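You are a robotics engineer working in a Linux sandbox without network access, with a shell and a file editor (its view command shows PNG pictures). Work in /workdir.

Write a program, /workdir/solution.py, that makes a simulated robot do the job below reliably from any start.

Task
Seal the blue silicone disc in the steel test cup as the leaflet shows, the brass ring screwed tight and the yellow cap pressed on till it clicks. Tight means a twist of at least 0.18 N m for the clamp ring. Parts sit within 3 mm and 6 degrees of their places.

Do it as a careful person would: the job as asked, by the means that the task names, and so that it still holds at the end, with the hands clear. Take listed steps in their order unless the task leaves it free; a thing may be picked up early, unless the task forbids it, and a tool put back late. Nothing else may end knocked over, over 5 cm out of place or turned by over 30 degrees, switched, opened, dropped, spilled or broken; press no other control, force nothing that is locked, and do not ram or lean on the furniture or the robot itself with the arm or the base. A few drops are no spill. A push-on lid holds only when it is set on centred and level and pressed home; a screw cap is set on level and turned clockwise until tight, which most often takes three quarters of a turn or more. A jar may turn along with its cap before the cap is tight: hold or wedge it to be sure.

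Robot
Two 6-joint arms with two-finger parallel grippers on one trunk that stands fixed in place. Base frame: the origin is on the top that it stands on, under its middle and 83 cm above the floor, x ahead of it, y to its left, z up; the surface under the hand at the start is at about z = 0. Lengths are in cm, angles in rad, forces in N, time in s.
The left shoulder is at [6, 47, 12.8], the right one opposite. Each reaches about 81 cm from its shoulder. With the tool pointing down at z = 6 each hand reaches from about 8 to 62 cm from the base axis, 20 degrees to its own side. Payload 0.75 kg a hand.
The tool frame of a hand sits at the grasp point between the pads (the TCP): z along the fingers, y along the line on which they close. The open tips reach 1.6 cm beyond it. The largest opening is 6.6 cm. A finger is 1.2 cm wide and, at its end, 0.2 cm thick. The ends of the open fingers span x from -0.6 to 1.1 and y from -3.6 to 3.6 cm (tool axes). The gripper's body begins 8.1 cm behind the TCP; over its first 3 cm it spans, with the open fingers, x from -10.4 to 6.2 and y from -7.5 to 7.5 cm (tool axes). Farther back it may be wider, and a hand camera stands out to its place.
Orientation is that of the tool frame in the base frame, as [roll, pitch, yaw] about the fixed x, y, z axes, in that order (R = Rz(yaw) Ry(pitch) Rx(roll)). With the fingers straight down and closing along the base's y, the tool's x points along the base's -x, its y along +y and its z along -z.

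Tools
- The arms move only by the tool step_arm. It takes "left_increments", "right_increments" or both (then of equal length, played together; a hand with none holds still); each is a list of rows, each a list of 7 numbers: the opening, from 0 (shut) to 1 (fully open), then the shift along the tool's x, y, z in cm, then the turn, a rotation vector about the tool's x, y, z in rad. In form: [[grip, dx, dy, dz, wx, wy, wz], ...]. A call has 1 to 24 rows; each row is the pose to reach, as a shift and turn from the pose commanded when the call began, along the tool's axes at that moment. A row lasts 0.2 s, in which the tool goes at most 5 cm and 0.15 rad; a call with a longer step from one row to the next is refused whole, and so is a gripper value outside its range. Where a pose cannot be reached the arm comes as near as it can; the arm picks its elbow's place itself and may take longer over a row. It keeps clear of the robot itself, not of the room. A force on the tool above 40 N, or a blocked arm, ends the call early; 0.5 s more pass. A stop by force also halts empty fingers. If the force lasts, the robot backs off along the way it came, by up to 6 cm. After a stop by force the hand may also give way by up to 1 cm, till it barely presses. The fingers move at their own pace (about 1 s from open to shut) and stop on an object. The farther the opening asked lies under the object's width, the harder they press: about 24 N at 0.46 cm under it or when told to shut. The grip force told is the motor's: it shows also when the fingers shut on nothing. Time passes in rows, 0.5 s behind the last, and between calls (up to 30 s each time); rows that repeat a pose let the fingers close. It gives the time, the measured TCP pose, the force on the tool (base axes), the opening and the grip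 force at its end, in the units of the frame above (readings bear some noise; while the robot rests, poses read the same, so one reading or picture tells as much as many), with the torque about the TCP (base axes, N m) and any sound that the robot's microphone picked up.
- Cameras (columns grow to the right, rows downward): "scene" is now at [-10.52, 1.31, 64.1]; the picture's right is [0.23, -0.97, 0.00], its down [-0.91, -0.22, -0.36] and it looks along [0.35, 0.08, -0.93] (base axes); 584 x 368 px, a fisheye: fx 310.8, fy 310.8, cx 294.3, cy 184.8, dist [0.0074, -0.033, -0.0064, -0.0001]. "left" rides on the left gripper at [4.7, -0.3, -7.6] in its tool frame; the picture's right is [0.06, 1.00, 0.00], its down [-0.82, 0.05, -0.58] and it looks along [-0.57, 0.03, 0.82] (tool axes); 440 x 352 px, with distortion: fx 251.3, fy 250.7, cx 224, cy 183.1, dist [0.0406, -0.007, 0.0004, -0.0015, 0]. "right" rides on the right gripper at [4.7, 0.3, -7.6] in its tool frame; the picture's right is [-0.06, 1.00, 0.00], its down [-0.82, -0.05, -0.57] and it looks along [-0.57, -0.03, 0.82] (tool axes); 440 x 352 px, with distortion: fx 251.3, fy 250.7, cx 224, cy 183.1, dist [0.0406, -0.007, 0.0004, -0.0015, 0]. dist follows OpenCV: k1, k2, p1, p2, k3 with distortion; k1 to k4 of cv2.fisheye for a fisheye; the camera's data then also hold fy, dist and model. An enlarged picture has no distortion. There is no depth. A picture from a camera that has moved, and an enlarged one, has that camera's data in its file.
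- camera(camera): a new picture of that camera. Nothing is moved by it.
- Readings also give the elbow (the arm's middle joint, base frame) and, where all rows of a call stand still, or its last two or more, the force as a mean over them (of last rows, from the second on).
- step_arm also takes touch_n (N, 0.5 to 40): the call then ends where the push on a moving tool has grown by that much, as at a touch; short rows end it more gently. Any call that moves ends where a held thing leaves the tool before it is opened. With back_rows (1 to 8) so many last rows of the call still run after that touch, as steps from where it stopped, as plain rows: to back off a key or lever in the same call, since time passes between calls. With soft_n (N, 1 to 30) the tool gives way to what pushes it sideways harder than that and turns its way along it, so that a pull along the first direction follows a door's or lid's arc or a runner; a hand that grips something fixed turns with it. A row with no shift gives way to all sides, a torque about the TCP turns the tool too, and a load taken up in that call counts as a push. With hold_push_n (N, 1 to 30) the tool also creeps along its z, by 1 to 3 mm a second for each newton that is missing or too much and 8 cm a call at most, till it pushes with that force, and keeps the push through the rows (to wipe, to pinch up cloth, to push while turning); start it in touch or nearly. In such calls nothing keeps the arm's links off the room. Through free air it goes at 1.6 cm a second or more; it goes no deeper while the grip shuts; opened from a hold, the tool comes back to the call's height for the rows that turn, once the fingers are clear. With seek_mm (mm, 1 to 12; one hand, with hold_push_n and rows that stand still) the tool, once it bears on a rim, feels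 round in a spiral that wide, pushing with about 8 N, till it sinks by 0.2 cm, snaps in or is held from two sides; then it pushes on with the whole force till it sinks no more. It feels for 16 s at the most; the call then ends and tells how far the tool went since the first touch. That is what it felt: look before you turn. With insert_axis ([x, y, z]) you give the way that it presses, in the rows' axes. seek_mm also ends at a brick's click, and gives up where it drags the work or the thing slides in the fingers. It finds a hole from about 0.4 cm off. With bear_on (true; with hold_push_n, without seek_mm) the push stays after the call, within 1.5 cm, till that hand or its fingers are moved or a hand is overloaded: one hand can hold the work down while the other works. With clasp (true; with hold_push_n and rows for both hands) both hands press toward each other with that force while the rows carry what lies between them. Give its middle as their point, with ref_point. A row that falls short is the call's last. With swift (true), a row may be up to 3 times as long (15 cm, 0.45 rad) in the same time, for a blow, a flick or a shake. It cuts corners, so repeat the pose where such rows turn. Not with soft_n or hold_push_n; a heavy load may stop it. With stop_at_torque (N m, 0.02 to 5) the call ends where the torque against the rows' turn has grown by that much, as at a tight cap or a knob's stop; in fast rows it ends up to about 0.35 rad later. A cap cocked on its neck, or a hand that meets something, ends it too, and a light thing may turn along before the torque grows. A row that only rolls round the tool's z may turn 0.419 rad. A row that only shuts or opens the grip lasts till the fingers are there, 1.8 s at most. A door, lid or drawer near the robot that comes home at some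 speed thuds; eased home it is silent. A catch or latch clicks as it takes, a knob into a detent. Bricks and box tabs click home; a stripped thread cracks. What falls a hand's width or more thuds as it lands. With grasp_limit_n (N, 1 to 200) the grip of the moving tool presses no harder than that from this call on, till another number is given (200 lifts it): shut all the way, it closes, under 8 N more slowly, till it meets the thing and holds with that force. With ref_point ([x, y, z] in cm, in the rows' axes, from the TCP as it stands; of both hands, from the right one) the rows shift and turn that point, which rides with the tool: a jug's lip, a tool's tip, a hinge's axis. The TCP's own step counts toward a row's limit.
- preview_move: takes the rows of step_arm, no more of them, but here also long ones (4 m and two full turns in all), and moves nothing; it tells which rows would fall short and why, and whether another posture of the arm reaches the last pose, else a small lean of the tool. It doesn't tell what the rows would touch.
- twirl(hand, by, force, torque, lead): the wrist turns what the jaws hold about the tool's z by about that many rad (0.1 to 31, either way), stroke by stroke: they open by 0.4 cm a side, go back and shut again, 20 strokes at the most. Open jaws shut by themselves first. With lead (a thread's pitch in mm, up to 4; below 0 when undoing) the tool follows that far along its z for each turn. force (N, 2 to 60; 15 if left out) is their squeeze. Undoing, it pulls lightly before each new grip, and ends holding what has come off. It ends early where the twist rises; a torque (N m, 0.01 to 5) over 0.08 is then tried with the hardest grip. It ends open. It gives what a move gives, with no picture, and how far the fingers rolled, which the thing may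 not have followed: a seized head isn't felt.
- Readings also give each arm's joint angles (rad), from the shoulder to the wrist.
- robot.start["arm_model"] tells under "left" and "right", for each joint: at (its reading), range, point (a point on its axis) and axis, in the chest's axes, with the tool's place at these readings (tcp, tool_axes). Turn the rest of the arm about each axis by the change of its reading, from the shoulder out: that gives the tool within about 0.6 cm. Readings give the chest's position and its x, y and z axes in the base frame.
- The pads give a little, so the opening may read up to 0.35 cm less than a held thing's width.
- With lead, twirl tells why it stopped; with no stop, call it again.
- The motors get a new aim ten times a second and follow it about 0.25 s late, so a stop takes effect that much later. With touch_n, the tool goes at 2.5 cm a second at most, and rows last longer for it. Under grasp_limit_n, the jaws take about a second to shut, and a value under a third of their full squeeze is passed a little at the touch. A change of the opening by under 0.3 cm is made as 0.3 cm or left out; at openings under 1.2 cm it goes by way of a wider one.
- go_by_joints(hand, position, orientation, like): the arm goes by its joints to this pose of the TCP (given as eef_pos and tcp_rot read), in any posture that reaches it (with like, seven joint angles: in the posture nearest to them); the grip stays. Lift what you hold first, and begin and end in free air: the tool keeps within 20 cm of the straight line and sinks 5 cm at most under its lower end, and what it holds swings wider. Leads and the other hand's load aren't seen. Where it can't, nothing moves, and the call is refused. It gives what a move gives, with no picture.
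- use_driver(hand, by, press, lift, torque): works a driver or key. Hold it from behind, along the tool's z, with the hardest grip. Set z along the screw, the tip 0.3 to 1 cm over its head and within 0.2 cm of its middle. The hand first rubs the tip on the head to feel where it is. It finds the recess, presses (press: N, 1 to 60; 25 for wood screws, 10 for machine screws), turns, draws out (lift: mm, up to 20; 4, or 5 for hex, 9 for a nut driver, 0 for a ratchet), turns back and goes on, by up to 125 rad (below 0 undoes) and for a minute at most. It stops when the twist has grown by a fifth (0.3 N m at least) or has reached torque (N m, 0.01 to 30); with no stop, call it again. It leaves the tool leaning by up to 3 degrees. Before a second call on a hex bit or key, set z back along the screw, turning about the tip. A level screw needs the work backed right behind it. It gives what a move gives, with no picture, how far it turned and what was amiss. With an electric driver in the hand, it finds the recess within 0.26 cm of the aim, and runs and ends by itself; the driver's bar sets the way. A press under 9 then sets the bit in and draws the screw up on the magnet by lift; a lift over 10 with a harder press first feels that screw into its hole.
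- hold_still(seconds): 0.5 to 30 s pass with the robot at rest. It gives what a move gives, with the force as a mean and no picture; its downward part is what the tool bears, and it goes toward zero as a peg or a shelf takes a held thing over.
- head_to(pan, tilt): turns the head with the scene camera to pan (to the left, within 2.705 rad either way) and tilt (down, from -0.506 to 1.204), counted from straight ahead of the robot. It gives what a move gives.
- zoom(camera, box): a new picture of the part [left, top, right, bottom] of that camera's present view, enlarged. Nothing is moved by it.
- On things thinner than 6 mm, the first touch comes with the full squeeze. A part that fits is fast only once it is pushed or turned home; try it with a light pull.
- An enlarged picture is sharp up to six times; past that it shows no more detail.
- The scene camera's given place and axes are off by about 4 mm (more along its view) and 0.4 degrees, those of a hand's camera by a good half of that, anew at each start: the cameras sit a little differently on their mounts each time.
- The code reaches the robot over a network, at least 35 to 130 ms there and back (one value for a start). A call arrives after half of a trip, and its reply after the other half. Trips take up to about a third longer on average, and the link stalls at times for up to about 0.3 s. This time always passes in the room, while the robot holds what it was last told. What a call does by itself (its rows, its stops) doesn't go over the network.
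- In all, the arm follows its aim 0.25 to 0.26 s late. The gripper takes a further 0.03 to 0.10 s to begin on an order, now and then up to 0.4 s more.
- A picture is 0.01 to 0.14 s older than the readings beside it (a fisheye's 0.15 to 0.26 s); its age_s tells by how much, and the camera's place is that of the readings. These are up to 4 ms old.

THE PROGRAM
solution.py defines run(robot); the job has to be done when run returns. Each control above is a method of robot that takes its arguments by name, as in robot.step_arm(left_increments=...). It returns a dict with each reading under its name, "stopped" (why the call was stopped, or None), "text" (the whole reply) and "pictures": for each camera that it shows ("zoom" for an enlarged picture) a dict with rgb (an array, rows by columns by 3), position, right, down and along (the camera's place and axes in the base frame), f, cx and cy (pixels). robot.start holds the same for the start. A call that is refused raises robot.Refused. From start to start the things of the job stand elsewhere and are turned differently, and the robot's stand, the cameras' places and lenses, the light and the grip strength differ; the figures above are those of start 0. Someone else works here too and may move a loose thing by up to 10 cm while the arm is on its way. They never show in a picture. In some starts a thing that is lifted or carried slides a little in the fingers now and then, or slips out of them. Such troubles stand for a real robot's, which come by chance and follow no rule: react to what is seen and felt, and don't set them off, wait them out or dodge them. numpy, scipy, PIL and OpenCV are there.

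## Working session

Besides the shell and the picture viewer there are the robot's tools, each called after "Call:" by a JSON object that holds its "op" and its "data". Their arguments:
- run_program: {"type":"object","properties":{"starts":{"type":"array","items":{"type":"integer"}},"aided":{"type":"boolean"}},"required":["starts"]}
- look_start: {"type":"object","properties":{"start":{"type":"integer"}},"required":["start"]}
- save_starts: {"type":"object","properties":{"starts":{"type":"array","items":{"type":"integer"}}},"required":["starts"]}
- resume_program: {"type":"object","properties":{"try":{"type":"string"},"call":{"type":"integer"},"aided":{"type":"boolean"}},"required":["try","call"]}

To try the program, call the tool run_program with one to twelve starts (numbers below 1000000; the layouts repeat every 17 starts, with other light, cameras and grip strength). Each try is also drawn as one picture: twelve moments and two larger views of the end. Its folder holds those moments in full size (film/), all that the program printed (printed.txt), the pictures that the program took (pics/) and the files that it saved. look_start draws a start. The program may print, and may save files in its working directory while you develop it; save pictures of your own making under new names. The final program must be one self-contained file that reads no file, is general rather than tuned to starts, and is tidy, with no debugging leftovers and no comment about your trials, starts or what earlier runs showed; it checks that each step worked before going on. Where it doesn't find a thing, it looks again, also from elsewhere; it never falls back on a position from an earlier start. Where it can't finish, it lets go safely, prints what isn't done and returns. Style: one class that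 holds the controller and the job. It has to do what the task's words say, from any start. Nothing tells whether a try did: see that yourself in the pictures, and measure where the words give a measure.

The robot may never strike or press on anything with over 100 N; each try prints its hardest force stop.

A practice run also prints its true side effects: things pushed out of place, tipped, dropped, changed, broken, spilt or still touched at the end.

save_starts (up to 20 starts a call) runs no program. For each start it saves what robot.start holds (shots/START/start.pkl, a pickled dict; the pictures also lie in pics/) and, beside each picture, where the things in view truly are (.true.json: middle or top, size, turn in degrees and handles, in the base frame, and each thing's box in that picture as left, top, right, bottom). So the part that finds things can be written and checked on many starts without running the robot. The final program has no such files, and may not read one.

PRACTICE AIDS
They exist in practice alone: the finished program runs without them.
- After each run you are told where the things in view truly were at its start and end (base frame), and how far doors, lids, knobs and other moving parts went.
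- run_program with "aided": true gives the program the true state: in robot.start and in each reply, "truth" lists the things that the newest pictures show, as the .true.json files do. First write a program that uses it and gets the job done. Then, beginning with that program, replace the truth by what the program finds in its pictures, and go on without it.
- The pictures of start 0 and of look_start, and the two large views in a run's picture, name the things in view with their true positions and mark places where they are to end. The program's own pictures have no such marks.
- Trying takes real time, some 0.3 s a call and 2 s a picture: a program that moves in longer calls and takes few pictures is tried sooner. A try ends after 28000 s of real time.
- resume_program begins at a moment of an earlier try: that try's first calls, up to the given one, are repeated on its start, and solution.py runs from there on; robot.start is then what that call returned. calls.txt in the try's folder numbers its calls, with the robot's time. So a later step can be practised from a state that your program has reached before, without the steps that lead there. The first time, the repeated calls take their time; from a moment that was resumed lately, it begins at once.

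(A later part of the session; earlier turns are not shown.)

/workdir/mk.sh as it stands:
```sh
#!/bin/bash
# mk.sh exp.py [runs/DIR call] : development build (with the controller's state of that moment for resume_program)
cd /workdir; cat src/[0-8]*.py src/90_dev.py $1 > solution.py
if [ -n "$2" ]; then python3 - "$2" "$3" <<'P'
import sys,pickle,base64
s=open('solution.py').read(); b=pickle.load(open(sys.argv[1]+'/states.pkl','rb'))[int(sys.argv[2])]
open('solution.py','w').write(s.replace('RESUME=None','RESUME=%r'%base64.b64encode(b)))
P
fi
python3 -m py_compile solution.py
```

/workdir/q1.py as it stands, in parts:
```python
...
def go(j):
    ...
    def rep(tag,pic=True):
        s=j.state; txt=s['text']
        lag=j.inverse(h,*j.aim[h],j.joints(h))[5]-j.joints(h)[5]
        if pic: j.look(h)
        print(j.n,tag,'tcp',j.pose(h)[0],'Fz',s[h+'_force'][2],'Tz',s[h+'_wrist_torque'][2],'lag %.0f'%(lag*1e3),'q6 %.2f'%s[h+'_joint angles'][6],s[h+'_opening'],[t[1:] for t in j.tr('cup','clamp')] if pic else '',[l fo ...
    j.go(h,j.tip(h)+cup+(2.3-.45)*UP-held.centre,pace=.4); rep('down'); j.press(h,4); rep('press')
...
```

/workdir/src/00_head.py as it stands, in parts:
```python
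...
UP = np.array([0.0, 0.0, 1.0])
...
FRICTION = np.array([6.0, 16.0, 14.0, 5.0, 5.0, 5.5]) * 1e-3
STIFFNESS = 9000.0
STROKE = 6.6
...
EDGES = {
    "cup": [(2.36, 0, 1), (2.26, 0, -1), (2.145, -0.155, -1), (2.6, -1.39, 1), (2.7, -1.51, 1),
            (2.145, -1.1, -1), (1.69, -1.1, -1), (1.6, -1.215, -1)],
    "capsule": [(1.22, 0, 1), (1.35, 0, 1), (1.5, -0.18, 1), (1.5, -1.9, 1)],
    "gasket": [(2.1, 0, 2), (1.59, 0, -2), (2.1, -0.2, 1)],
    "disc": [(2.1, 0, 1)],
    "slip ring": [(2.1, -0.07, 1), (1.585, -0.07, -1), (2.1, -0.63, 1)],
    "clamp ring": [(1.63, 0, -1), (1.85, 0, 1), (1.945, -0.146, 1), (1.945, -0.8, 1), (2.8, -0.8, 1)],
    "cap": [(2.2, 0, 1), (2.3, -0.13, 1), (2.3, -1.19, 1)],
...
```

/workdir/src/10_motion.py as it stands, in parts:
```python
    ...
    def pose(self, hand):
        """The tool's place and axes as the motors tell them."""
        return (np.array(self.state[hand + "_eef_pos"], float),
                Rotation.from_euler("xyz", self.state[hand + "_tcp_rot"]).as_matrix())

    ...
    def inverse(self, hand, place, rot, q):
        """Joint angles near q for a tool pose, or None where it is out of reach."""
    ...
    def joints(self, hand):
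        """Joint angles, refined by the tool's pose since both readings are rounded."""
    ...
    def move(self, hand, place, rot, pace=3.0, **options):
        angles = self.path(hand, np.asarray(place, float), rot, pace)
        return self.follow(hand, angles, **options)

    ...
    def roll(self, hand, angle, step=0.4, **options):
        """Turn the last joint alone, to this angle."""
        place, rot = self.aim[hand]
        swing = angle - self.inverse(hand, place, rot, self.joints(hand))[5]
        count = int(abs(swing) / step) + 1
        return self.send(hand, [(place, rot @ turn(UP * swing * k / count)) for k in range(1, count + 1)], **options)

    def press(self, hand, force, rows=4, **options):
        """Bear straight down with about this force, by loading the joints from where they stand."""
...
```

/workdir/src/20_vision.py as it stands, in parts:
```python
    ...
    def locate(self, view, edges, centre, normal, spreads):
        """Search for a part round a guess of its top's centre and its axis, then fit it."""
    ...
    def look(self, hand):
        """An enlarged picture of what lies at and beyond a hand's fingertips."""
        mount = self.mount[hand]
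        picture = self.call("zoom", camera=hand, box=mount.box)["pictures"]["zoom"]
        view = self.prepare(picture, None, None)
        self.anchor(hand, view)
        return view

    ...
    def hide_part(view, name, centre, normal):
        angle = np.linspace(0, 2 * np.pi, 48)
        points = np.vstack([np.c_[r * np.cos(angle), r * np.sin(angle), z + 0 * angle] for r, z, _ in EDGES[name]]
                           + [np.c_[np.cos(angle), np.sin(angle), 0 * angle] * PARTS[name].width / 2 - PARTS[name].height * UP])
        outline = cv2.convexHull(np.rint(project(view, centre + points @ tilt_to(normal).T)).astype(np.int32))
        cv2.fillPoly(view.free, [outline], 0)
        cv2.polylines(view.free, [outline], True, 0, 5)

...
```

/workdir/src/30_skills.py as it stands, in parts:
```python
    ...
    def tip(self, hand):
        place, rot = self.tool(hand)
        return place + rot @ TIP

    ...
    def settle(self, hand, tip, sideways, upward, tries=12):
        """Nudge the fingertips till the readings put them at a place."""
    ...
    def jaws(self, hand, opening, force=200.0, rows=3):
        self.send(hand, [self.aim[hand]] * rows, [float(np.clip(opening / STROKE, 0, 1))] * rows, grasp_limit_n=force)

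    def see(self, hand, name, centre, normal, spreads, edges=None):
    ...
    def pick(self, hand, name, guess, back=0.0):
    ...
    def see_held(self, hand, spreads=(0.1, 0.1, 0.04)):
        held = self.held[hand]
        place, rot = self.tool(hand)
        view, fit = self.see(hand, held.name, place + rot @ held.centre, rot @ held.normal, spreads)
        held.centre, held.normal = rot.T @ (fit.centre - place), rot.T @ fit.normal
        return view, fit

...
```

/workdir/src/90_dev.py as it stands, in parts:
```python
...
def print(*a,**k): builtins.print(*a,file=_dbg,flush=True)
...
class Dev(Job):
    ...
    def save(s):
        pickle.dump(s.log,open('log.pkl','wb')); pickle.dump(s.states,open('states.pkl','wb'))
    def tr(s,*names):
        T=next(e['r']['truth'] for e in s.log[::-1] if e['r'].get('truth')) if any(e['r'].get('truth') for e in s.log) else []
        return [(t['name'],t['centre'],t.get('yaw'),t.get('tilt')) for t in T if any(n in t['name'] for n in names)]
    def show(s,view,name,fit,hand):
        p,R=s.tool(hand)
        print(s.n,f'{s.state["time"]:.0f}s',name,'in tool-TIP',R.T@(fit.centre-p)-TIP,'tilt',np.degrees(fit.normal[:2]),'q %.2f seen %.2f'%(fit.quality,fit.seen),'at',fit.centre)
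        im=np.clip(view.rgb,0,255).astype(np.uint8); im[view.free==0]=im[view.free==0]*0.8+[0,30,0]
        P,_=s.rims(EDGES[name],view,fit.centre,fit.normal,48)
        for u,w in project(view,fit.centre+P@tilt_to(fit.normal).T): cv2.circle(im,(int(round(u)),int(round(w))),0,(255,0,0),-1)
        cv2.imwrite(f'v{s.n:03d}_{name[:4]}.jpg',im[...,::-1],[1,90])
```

```bash
cd /workdir
sed -i 's/^STIFFNESS = 9000.0/STIFFNESS = 17000.0/' src/00_head.py
cat > q4.py <<'E'
def run(robot):
    j=Dev(robot)
    try: go(j)
    finally: j.save()
def go(j):
    h='right'
    def rep(tag,pic=True,names=('cup','clamp')):
        s=j.state
        lag=j.inverse(h,*j.aim[h],j.joints(h))[5]-j.joints(h)[5]
        if pic: j.look(h)
        T=j.tr(*names) if pic else []
        print(j.n,tag,'tcp',j.pose(h)[0],'F',s[h+'_force'],'Tz',s[h+'_wrist_torque'][2],'lag %.0f'%(lag*1e3),'q6 %.2f'%s[h+'_joint angles'][6],s[h+'_opening'],[t[1:] for t in T],(T[1][2]-T[0][2])%360 if len(T)>1 else '',{k:v for k,v in s.items() if 'sound' in k or 'hear' in k or 'micro' in k})
    r=j.roll(h,1.0,.2,stop_at_torque=.12); rep('turn')
    for F in(15,20,26,32):
        j.press(h,F); rep('press %d'%F,False)
        for k in range(3):
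            j.roll(h,j.joints(h)[5]+.08,.03); rep('turn',k==2)
    j.press(h,0); j.jaws(h,5.8,200,1); rep('open')
    R=j.pose(h)[1]; j.move(h,j.pose(h)[0]+4*UP,R,pace=1); ring=j.tip(h)-3.3*UP
    j.go(h,j.tip(h)); v,f=j.see(h,'clamp ring',ring,UP,(.8,.3,.015)); ring=f.centre
    g=np.array([9.1-.3,-29.7,1.2]); j.go(h,np.r_[g[:2],9]); j.pick(h,'cap',g)
    j.go(h,np.r_[j.tip(h)[:2],ring[2]+2.5]); j.go(h,ring+2.5*UP)
    for gap in(1.0,.3,.3,.3):
        view,held=j.see_held(h); j.hide_part(view,'cap',held.centre,held.normal)
        fit=j.locate(view,EDGES['clamp ring'],ring,UP,(.15,.06,.008)); j.show(view,'clamp ring',fit,h)
        if fit.quality>.6 and fit.seen>.2: ring=fit.centre
        miss=ring+(1.2+gap)*UP-held.centre; print('miss',miss)
        if gap<.9 and np.hypot(*miss[:2])<.08: break
        goal=j.tip(h)+miss
        if abs(miss[2])>.3: j.go(h,goal,pace=.7)
        j.settle(h,goal,.06,.15)
    N=('clamp','cap')
    j.go(h,j.tip(h)+ring+(1.2-.4)*UP-held.centre,pace=.4); rep('down',1,N)
    j.jaws(h,0,200,1)
    for F in(2,5,10,15,20): j.press(h,F); rep('press',1,N)
    j.press(h,0); j.jaws(h,5.8,200,1); j.held[h]=None; j.go(h,ring+2*UP); j.jaws(h,2.5,200,1); rep('above',1,N)
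    j.go(h,ring+.2*UP,pace=.4)
    for F in(2,5,10,15,20,25,30): j.press(h,F); rep('press',1,N)
    j.press(h,0); j.go(h,ring+3*UP); rep('end',1,N)
E
./mk.sh q4.py runs/037_start13 313
```

```text
(no output)
```

Call:
{"op": "resume_program", "data": {"try": "037_start13", "call": 313, "aided": true}}

```text
start 13: the program ran to its end; ended at 555 s after 86 calls; force stops 3, the hardest at 42 N; side effects: none; picture: runs/038_start13/film.png
truly, at the start (base frame, cm): test cup middle [20.8, 0.0, 2.2], turned 59.0 degrees; desiccant capsule middle [31.0, 20.4, 1.8], turned -94.0 degrees; flat gasket middle [23.5, 21.0, 1.7], turned -94.0 degrees; silicone disc middle [23.0, 13.0, 1.7], turned -94.0 degrees; flat gasket middle [30.4, 12.4, 1.7], turned -94.0 degrees; slip ring middle [23.5, -14.0, 2.0], turned -95.0 degrees; clamp ring middle [28.9, -32.0, 1.2], turned -61.0 degrees; dust cap middle [9.1, -29.7, 0.6], turned -138.0 degrees; parts board middle [26.1, -18.3, 0.9], turned -95.0 degrees; parts board middle [26.2, 16.7, 0.9], turned -94.0 degrees; table sign middle [54.0, 28.0, 5.5], turned -174.0 degrees; sealed pad case middle [32.2, -42.5, 1.6], turned -86.0 degrees; sealed button tin middle [23.5, -42.5, 1.7], turned -97.0 degrees; parts board middle [27.0, -42.5, 0.4], turned -90.0 degrees; leaflet middle [70.4, -8.0, 13.3], turned -103.0 degrees
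truly, at the end (base frame, cm): test cup middle [19.7, 0.5, 2.2], turned -1.0 degrees; clamp ring middle [19.7, 0.5, 4.6], turned -129.0 degrees; dust cap middle [19.7, 0.5, 5.6], turned -141.0 degrees; parts board middle [26.2, 16.7, 0.9], turned -94.0 degrees; parts board middle [26.1, -18.3, 0.9], turned -95.0 degrees; sixth island drawer middle [8.2, -16.0, -17.1], slid to 0.0 (shut 0.0, open 36.0); rubber strip middle [35.0, 60.0, 1.9], turned 180.0 degrees; parts board middle [35.0, 60.5, 0.8], turned 180.0 degrees; table sign middle [54.0, 28.0, 5.5], turned -174.0 degrees; sealed button tin middle [23.5, -42.5, 1.7], turned -97.0 degrees; parts board middle [27.0, -42.5, 0.4], turned -90.0 degrees
truly, parts that move: sixth island drawer slides from 0 (shut) to 360 (open) mm: 0 at the start, 0 to 0 on the way, 0 at the end; seventh island drawer slides from 0 (shut) to 360 (open) mm: 0 at the start, 0 to 0 on the way, 0 at the end
```

```bash
cd /workdir; d=$(ls -d runs/038*); cat $d/dbg.txt | sed 's/ {}$//; s/in tool-TIP//' | cut -c1-220
```

```text
314 STOPPED stopped in row 10 (right hand): the torque grew by the amount asked; the commanded pose is now the measured one
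315 turn tcp [20.02  0.41  6.67] F [0.6, 4.4, 1.0] Tz -0.21 lag 4 q6 -1.20 3.78 [([20.1, 0.4, 2.2], 33.0, 0), ([20.1, 0.4, 4.6], -92.0, 0)] 235.0
316 press 15 tcp [20.02  0.41  6.66] F [-2.4, -3.8, 18.1] Tz -0.19 lag 7 q6 -1.21 3.78 [] 
317 turn tcp [19.97  0.42  6.65] F [-1.1, -3.9, 18.6] Tz 0.39 lag 29 q6 -1.16 3.78 [] 
318 turn tcp [19.93  0.43  6.67] F [-0.6, -5.1, 18.3] Tz 0.36 lag 34 q6 -1.11 3.78 [] 
320 turn tcp [19.9   0.46  6.67] F [-0.6, -0.5, 18.7] Tz 0.42 lag 31 q6 -1.06 3.78 [([20.0, 0.5, 2.2], 25.0, 0), ([20.0, 0.5, 4.6], -100.0, 0)] 235.0
321 press 20 tcp [19.9   0.47  6.66] F [-1.0, 1.5, 28.7] Tz -0.15 lag 3 q6 -1.06 3.78 [] 
322 turn tcp [19.87  0.5   6.64] F [0.3, 0.8, 27.3] Tz 0.39 lag 32 q6 -1.01 3.78 [] 
323 turn tcp [19.83  0.55  6.64] F [1.0, 5.0, 29.6] Tz 0.41 lag 35 q6 -0.97 3.78 [] 
325 turn tcp [19.78  0.58  6.64] F [-1.2, -6.2, 22.6] Tz 0.41 lag 34 q6 -0.92 3.78 [([19.9, 0.6, 2.2], 19.0, 0), ([19.9, 0.6, 4.6], -108.0, 0)] 233.0
326 press 26 tcp [19.78  0.58  6.63] F [0.0, 5.6, 36.6] Tz -0.2 lag 3 q6 -0.92 3.78 [] 
327 STOPPED stopped in row 3 (right hand): the force on the tool passed its limit at 40 N (the readings are from after the stop); the commanded pose is now the measured one
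327 turn tcp [19.76  0.59  6.64] F [-0.6, -0.3, 1.6] Tz 0.0 lag 4 q6 -0.87 3.78 [] 
328 turn tcp [19.75  0.6   6.64] F [-0.5, -1.6, 0.9] Tz 0.17 lag 14 q6 -0.81 3.78 [] 
330 turn tcp [19.74  0.58  6.64] F [0.4, 0.0, 0.0] Tz 0.18 lag 12 q6 -0.74 3.78 [([19.9, 0.6, 2.2], 11.0, 0), ([19.9, 0.6, 4.6], -118.0, 0)] 231.0
331 STOPPED stopped in row 4 (right hand): the force on the tool passed its limit at 42 N (the readings are from after the stop); the commanded pose is now the measured one
331 press 32 tcp [19.74  0.58  6.64] F [0.5, 0.7, 1.2] Tz 0.03 lag 4 q6 -0.74 3.78 [] 
332 turn tcp [19.73  0.57  6.64] F [-0.3, -0.6, 0.1] Tz 0.14 lag 9 q6 -0.67 3.78 [] 
333 turn tcp [19.68  0.59  6.64] F [0.4, 1.1, 0.7] Tz 0.17 lag 9 q6 -0.60 3.78 [] 
335 turn tcp [19.65  0.57  6.64] F [0.0, -1.7, 0.1] Tz 0.17 lag 16 q6 -0.53 3.78 [([19.8, 0.5, 2.2], -1.0, 0), ([19.8, 0.5, 4.6], -129.0, 0)] 232.0
338 open tcp [19.92  0.6   6.64] F [1.8, 3.0, 2.1] Tz 0.03 lag 3 q6 -0.53 5.77 [([19.7, 0.5, 2.2], -1.0, 0), ([19.7, 0.5, 4.6], -129.0, 0)] 232.0
342 488s clamp ring  [0.58 0.49 3.  ] tilt [ 0.09 -0.09] q 0.86 seen 0.98 at [19.33  0.57  5.83]
345 494s cap  [0.04 0.03 3.74] tilt [0.04 0.  ] q 0.74 seen 1.00 at [  8.57 -29.75   1.16]
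347 496s cap  [ 0.2  -0.08  0.98] tilt [0.04 0.03] q 0.78 seen 1.00 at [  8.59 -29.76   1.16]
351 501s cap  [-0.06 -0.01 -0.67] tilt [-0.08  0.07] q 0.82 seen 1.00 at [  8.63 -29.8    1.16]
  shut 4.54 7.0
354 506s cap  [ 0.   -0.01 -0.68] tilt [ 0.49 -0.05] q 0.86 seen 0.81 at [  8.7  -29.9    1.67]
356 508s cap  [ 0.   -0.01 -0.68] tilt [ 0.29 -0.11] q 0.82 seen 0.80 at [  8.66 -30.1    4.57]
359 515s cap  [-0.   -0.01 -0.68] tilt [0.26 0.19] q 0.79 seen 0.80 at [18.78  0.66  9.02]
359 515s clamp ring  [-0.58 -0.1   2.51] tilt [-0. -0.] q 0.93 seen 0.09 at [19.35  0.54  5.83]
miss [ 0.55 -0.09 -0.99]
363 520s cap  [-0.   -0.   -0.68] tilt [0.09 0.06] q 0.79 seen 0.80 at [19.33  0.61  7.89]
363 520s clamp ring  [-0.02 -0.07  1.39] tilt [0.   0.01] q 1.00 seen 0.12 at [19.35  0.53  5.82]
miss [-0.   -0.04 -0.56]
365 down tcp [19.96  0.59  7.55] F [1.8, 5.4, 2.4] Tz -0.08 lag -0 q6 1.27 4.54 [([19.7, 0.5, 4.6], -129.0, 0), ([19.7, 0.6, 5.9], -139.0, 1)] 350.0
368 press tcp [20.01  0.56  7.41] F [0.8, 3.9, 1.6] Tz 0.0 lag 1 q6 1.27 4.49 [([19.7, 0.5, 4.6], -129.0, 0), ([19.8, 0.5, 5.8], -139.0, 1)] 350.0
370 press tcp [19.96  0.53  7.29] F [1.3, 5.2, 8.7] Tz 0.07 lag 1 q6 1.27 4.49 [([19.7, 0.5, 4.6], -129.0, 0), ([19.7, 0.5, 5.7], -139.0, 1)] 350.0
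372 press tcp [19.94  0.52  7.27] F [-0.3, -0.2, 13.2] Tz 0.02 lag 1 q6 1.27 4.49 [([19.7, 0.5, 4.6], -129.0, 0), ([19.7, 0.5, 5.7], -139.0, 0)] 350.0
374 press tcp [19.94  0.54  7.16] F [0.5, -0.9, 19.2] Tz 0.11 lag 1 q6 1.27 4.49 [([19.7, 0.5, 4.6], -129.0, 0), ([19.7, 0.5, 5.6], -139.0, 0)] 350.0 {'heard': 'snap'}
376 press tcp [19.95  0.54  6.65] F [1.3, 6.2, 26.9] Tz 0.0 lag 1 q6 1.27 4.47 [([19.7, 0.5, 4.6], -129.0, 0), ([19.7, 0.5, 5.6], -141.0, 0)] 348.0
381 above tcp [19.94  0.63  8.74] F [2.2, 6.3, -1.3] Tz 0.03 lag 3 q6 1.27 2.46 [([19.7, 0.5, 4.6], -129.0, 0), ([19.7, 0.5, 5.6], -141.0, 0)] 348.0
384 press tcp [19.95  0.71  7.86] F [1.5, 5.7, 1.4] Tz 0.05 lag 2 q6 1.27 2.46 [([19.7, 0.5, 4.6], -129.0, 0), ([19.7, 0.5, 5.6], -141.0, 0)] 348.0
386 press tcp [19.89  0.66  7.87] F [-1.6, -4.5, 4.6] Tz 0.04 lag 1 q6 1.27 2.47 [([19.7, 0.5, 4.6], -129.0, 0), ([19.7, 0.5, 5.6], -141.0, 0)] 348.0
388 press tcp [19.88  0.63  7.87] F [0.0, -0.8, 10.7] Tz 0.0 lag 2 q6 1.27 2.43 [([19.7, 0.5, 4.6], -129.0, 0), ([19.7, 0.5, 5.6], -141.0, 0)] 348.0
390 press tcp [19.88  0.64  7.87] F [1.1, 3.6, 21.2] Tz 0.06 lag 2 q6 1.27 2.46 [([19.7, 0.5, 4.6], -129.0, 0), ([19.7, 0.5, 5.6], -141.0, 0)] 348.0
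392 press tcp [19.88  0.62  7.87] F [0.9, 3.5, 27.5] Tz 0.04 lag 2 q6 1.27 2.43 [([19.7, 0.5, 4.6], -129.0, 0), ([19.7, 0.5, 5.6], -141.0, 0)] 348.0
394 press tcp [19.87  0.61  7.87] F [1.2, 3.5, 35.2] Tz 0.03 lag 2 q6 1.27 2.43 [([19.7, 0.5, 4.6], -129.0, 0), ([19.7, 0.5, 5.6], -141.0, 0)] 348.0
395 STOPPED stopped in row 4 (right hand): the force on the tool passed its limit at 41 N (the readings are from after the stop); the commanded pose is now the measured one
396 press tcp [19.88  0.63  7.89] F [1.1, 5.4, 2.3] Tz 0.03 lag 2 q6 1.27 2.47 [([19.7, 0.5, 4.6], -129.0, 0), ([19.7, 0.5, 5.6], -141.0, 0)] 348.0
399 end tcp [19.93  0.73 10.04] F [3.1, 8.8, 0.9] Tz 0.0 lag 3 q6 1.27 2.46 [([19.7, 0.5, 4.6], -129.0, 0), ([19.7, 0.5, 5.6], -141.0, 0)] 348.0
```

```bash
cd /workdir && cat mk.sh && wc -l src/* && cat src/00_head.py src/10_motion.py
```

```text
#!/bin/bash
# mk.sh exp.py [runs/DIR call] : development build (with the controller's state of that moment for resume_program)
cd /workdir; cat src/[0-8]*.py src/90_dev.py $1 > solution.py
if [ -n "$2" ]; then python3 - "$2" "$3" <<'P'
import sys,pickle,base64
s=open('solution.py').read(); b=pickle.load(open(sys.argv[1]+'/states.pkl','rb'))[int(sys.argv[2])]
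open('solution.py','w').write(s.replace('RESUME=None','RESUME=%r'%base64.b64encode(b)))
P
fi
python3 -m py_compile solution.py
   87 src/00_head.py
  161 src/10_motion.py
  199 src/20_vision.py
  119 src/30_skills.py
   35 src/90_dev.py
  601 total
from types import SimpleNamespace

import cv2
import numpy as np
from scipy.optimize import least_squares
from scipy.spatial.transform import Rotation

HANDS = ("left", "right")
JOINTS = [0, 1, 3, 4, 5, 6]
UP = np.array([0.0, 0.0, 1.0])
DOWN = np.diag([-1.0, 1.0, -1.0])
FRICTION = np.array([6.0, 16.0, 14.0, 5.0, 5.0, 5.5]) * 1e-3
STIFFNESS = 17000.0
STROKE = 6.6
TIP = np.array([0.6, 0.0, 1.6])
# A finger's outline in the tool frame, y counted from half the opening.
FINGER = np.array([[1.41, 0.86, 0.0], [1.11, 0.14, 1.6], [1.11, -0.02, 1.6], [0.12, -0.03, 1.57], [-0.63, 0.18, -0.5]])

# The circular edges of each part: radius, height from the part's top, and the side that they are on:
# outer (1) or inner (-1), doubled for an edge that shows only where it is the part's outline.
EDGES = {
    "cup": [(2.36, 0, 1), (2.26, 0, -1), (2.145, -0.155, -1), (2.6, -1.39, 1), (2.7, -1.51, 1),
            (2.145, -1.1, -1), (1.69, -1.1, -1), (1.6, -1.215, -1)],
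    "capsule": [(1.22, 0, 1), (1.35, 0, 1), (1.5, -0.18, 1), (1.5, -1.9, 1)],
    "gasket": [(2.1, 0, 2), (1.59, 0, -2), (2.1, -0.2, 1)],
    "disc": [(2.1, 0, 1)],
    "slip ring": [(2.1, -0.07, 1), (1.585, -0.07, -1), (2.1, -0.63, 1)],
    "clamp ring": [(1.63, 0, -1), (1.85, 0, 1), (1.945, -0.146, 1), (1.945, -0.8, 1), (2.8, -0.8, 1)],
    "cap": [(2.2, 0, 1), (2.3, -0.13, 1), (2.3, -1.19, 1)],
}
# Width and height; how far under its top the fingertips take it, and how hard (N).
PARTS = {name: SimpleNamespace(width=w, height=h, depth=d, force=f) for name, (w, h, d, f) in {
    "cup": (5.4, 4.4, 2.6, 20.0),
    "capsule": (3.0, 2.0, 0.75, 6.0),
    "gasket": (4.2, 0.2, 0.42, 0.95),
    "disc": (4.2, 0.2, 0.36, 3.0),
    "slip ring": (4.2, 0.7, 0.6, 3.0),
    "clamp ring": (3.9, 2.3, 0.68, 200.0),
    "cap": (4.6, 1.2, 0.7, 8.0),
}.items()}


def turn(vector):
    return cv2.Rodrigues(np.array(vector, float))[0]


def turn_of(matrix):
    return Rotation.from_matrix(matrix).as_rotvec()


def unit(vector):
    return vector / np.linalg.norm(vector, axis=-1, keepdims=True)


def tilt_to(normal):
    """The shortest turn that takes the vertical to this direction."""
    return turn(np.array([-normal[1], normal[0], 0.0]) / np.sinc(np.arccos(min(normal[2], 1.0)) / np.pi))


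def project(view, points):
    local = (points - view.place) @ view.axes.T
    return view.middle + view.f * local[..., :2] / local[..., 2:]


def sample(image, pixels):
    pixels = np.asarray(pixels, np.float32)
    flat = pixels.reshape(-1, pixels.shape[-2], 2)
    values = cv2.remap(image, flat[..., 0], flat[..., 1], cv2.INTER_LINEAR, borderMode=cv2.BORDER_REPLICATE)
    return values.reshape(pixels.shape[:-1] + image.shape[2:])


class Job:
    def __init__(self, robot):
        self.robot = robot
        self.state = robot.start
        self.model = robot.start["arm_model"]
        self.chest = np.array(robot.start["chest position"], float)
        self.grip = {h: 1.0 for h in HANDS}
        self.aim = {h: self.pose(h) for h in HANDS}
        # per joint: the middle and the half width of its dead band, and their covariance
        self.band = {h: np.stack([np.zeros(6), FRICTION], 1) for h in HANDS}
        self.band_cov = {h: np.array([np.diag([1e-4, (w / 3) ** 2]) for w in FRICTION]) for h in HANDS}
        # the turn from the tool's axes as read to its true axes
        self.lean = {h: np.eye(3) for h in HANDS}
        self.mount = {h: self.camera_mount(h) for h in HANDS}
        self.held = {h: None for h in HANDS}

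    # ------------------------------------------------------------ kinematics

    def call(self, name, **arguments):
        reply = getattr(self.robot, name)(**arguments)
        if "left_eef_pos" in reply:
            self.state = reply
        return reply

    def pose(self, hand):
        """The tool's place and axes as the motors tell them."""
        return (np.array(self.state[hand + "_eef_pos"], float),
                Rotation.from_euler("xyz", self.state[hand + "_tcp_rot"]).as_matrix())

    def forward(self, hand, q):
        """Tool place, tool axes and Jacobian at these joint angles."""
        model = self.model[hand]
        rot, shift, axes, points = np.eye(3), self.chest.copy(), [], []
        for angle, j in zip(q, JOINTS):
            axis, point = unit(np.array(model["axis"][j])), np.array(model["point"][j])
            axes.append(rot @ axis)
            points.append(rot @ point + shift)
            step = cv2.Rodrigues(axis * (angle - model["at"][j]))[0]
            shift, rot = rot @ (point - step @ point) + shift, rot @ step
        place = rot @ model["tcp"] + shift
        jacobian = np.vstack([np.cross(axes, place - np.array(points)).T, np.array(axes).T])
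        return place, rot @ np.array(model["tool_axes"]).T, jacobian

    def inverse(self, hand, place, rot, q):
        """Joint angles near q for a tool pose, or None where it is out of reach."""
        limits = np.array(self.model[hand]["range"])[JOINTS]
        q = np.array(q, float)
        for _ in range(40):
            at, axes, jacobian = self.forward(hand, q)
            change = np.linalg.lstsq(jacobian, np.r_[place - at, turn_of(rot @ axes.T)], rcond=None)[0]
            size = np.abs(change).max()
            if size < 1e-5:
                return q
            q = np.clip(q + change * min(1.0, 0.3 / size), limits[:, 0], limits[:, 1])
        return None

    def joints(self, hand):
        """Joint angles, refined by the tool's pose since both readings are rounded."""
        q = np.array(self.state[hand + "_joint angles"])[JOINTS]
        place, rot = self.pose(hand)
        at, axes, jacobian = self.forward(hand, q)
        weight = np.array([200.0] * 3 + [1500.0] * 3)
        miss = np.r_[place - at, turn_of(rot @ axes.T)] * weight
        system = np.vstack([jacobian * weight[:, None], 1500.0 * np.eye(6)])
        return q + np.linalg.lstsq(system, np.r_[miss, np.zeros(6)], rcond=None)[0]

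    # ---------------------------------------------------------------- motion

    def send(self, hand, poses, grips=None, **options):
        """Command a list of tool poses, one to a row."""
        grips = [self.grip[hand]] * len(poses) if grips is None else grips
        for first in range(0, len(poses), 24):
            place, rot = self.aim[hand]
            part = list(zip(poses[first:first + 24], grips[first:first + 24]))
            rows = [[float(v) for v in (grip, *(rot.T @ (p - place)), *turn_of(rot.T @ r))]
                    for (p, r), grip in part]
            reply = self.call("step_arm", **{hand + "_increments": rows}, **options)
            self.aim[hand], self.grip[hand] = part[-1]
            if reply["stopped"]:
                self.lost_aim(hand)
                break
        return reply

    def lost_aim(self, hand):
        """After a stop or a built-in routine the commanded pose is known only roughly."""
        self.aim[hand] = self.forward(hand, self.joints(hand) - self.band[hand][:, 0])[:2]
        self.band_cov[hand][:, 0, 0] += 4e-4

    def path(self, hand, place, rot, pace):
        """Joint angles along the straight way to a pose, easing in and out."""
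        q = self.joints(hand)
        start, axes = self.forward(hand, q)[:2]
        swing = turn_of(rot @ axes.T)
        count = int(np.ceil(1.5 * max(np.linalg.norm(place - start) / pace, np.linalg.norm(swing) / 0.12, 0.1)))
        angles = [q]
        for share in np.arange(1, count + 1) / count:
            share = share * share * (3 - 2 * share)
            q = self.inverse(hand, start + share * (place - start), turn(share * swing) @ axes, q)
            if q is None:
                return None
            angles.append(q)
        return np.array(angles)

    def follow(self, hand, angles, least=6e-4, **options):
        """Drive the joints along a path, leading each by its dead band, then relax them."""
        middle, width = self.band[hand].T
        idle = self.inverse(hand, *self.aim[hand], angles[0])
        idle = angles[0] - middle if idle is None else idle
        sense, aims = np.zeros(6), []
        reached = angles[0].copy()
        for q in angles[1:]:
            moving = np.abs(q - reached) > least
            sense = np.where(moving, np.sign(q - reached), sense)
            reached = np.where(moving, q, reached)
            aims.append(np.where(sense, q - middle + sense * width, idle))
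        rest = np.where(sense, angles[-1] - middle, idle)
        poses = [self.forward(hand, q)[:2] for q in aims + [aims[-1]] * 2 + [rest]]
        reply = self.send(hand, self.thin(self.aim[hand], poses), **options)
        if not reply["stopped"]:
            self.learn(hand, self.joints(hand) - aims[-1], sense, np.abs(angles[-1] - angles[0]).max())
        return reply

    @staticmethod
    def thin(start, poses):
        """Split steps that are too long for one row."""
        result = []
        for place, rot in poses:
            swing = turn_of(rot @ start[1].T)
            count = int(max(np.linalg.norm(place - start[0]) / 4.8, np.linalg.norm(swing) / 0.145)) + 1
            result += [(start[0] + (place - start[0]) * k / count, turn(swing * k / count) @ start[1])
                       for k in range(1, count + 1)]
            start = place, rot
        return result

    def learn(self, hand, lag, sense, travel):
        """Kalman update of each joint's dead band from how far it trailed its command."""
        for j in range(6):
            cov = self.band_cov[hand][j]
            cov += np.diag([(0.02 * travel) ** 2 + 3e-7, (0.005 * travel) ** 2 + 1e-7])
            if sense[j]:
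                row = np.array([1.0, -sense[j]])
                gain = cov @ row / (row @ cov @ row + 2e-6)
                self.band[hand][j] += gain * (lag[j] - row @ self.band[hand][j])
                cov -= np.outer(gain, row @ cov)
        self.band[hand][:, 1] = np.clip(self.band[hand][:, 1], 0.3 * FRICTION, 2.5 * FRICTION)

    def move(self, hand, place, rot, pace=3.0, **options):
        angles = self.path(hand, np.asarray(place, float), rot, pace)
        return self.follow(hand, angles, **options)

    def nudge(self, hand, shift, wrist=False):
        """A small shift of the fingertips by the first three joints, or a finer, level one by the wrist."""
        q = self.joints(hand)
        _, rot, jacobian = self.forward(hand, q)
        rates = jacobian[:3] + np.cross(jacobian[3:].T, rot @ TIP).T
        change = np.zeros(6)
        if wrist:
            change[3:5] = np.linalg.solve(rates[:2, 3:5], shift[:2])
        else:
            change[:3] = np.linalg.solve(rates[:, :3], shift)
        return self.follow(hand, np.array([q, q + change]), least=1e-3)
    def roll(self, hand, angle, step=0.4, **options):
        """Turn the last joint alone, to this angle."""
        place, rot = self.aim[hand]
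        swing = angle - self.inverse(hand, place, rot, self.joints(hand))[5]
        count = int(abs(swing) / step) + 1
        return self.send(hand, [(place, rot @ turn(UP * swing * k / count)) for k in range(1, count + 1)], **options)

    def press(self, hand, force, rows=4, **options):
        """Bear straight down with about this force, by loading the joints from where they stand."""
        q = self.joints(hand)
        start = self.inverse(hand, *self.aim[hand], q)
        goal = q - self.band[hand][:, 0]
        goal[:3] -= self.forward(hand, q)[2][2, :3] * force / STIFFNESS
        poses = [self.forward(hand, start + (goal - start) * k / rows)[:2] for k in range(1, rows + 1)]
        return self.send(hand, self.thin(self.aim[hand], poses), **options)
```

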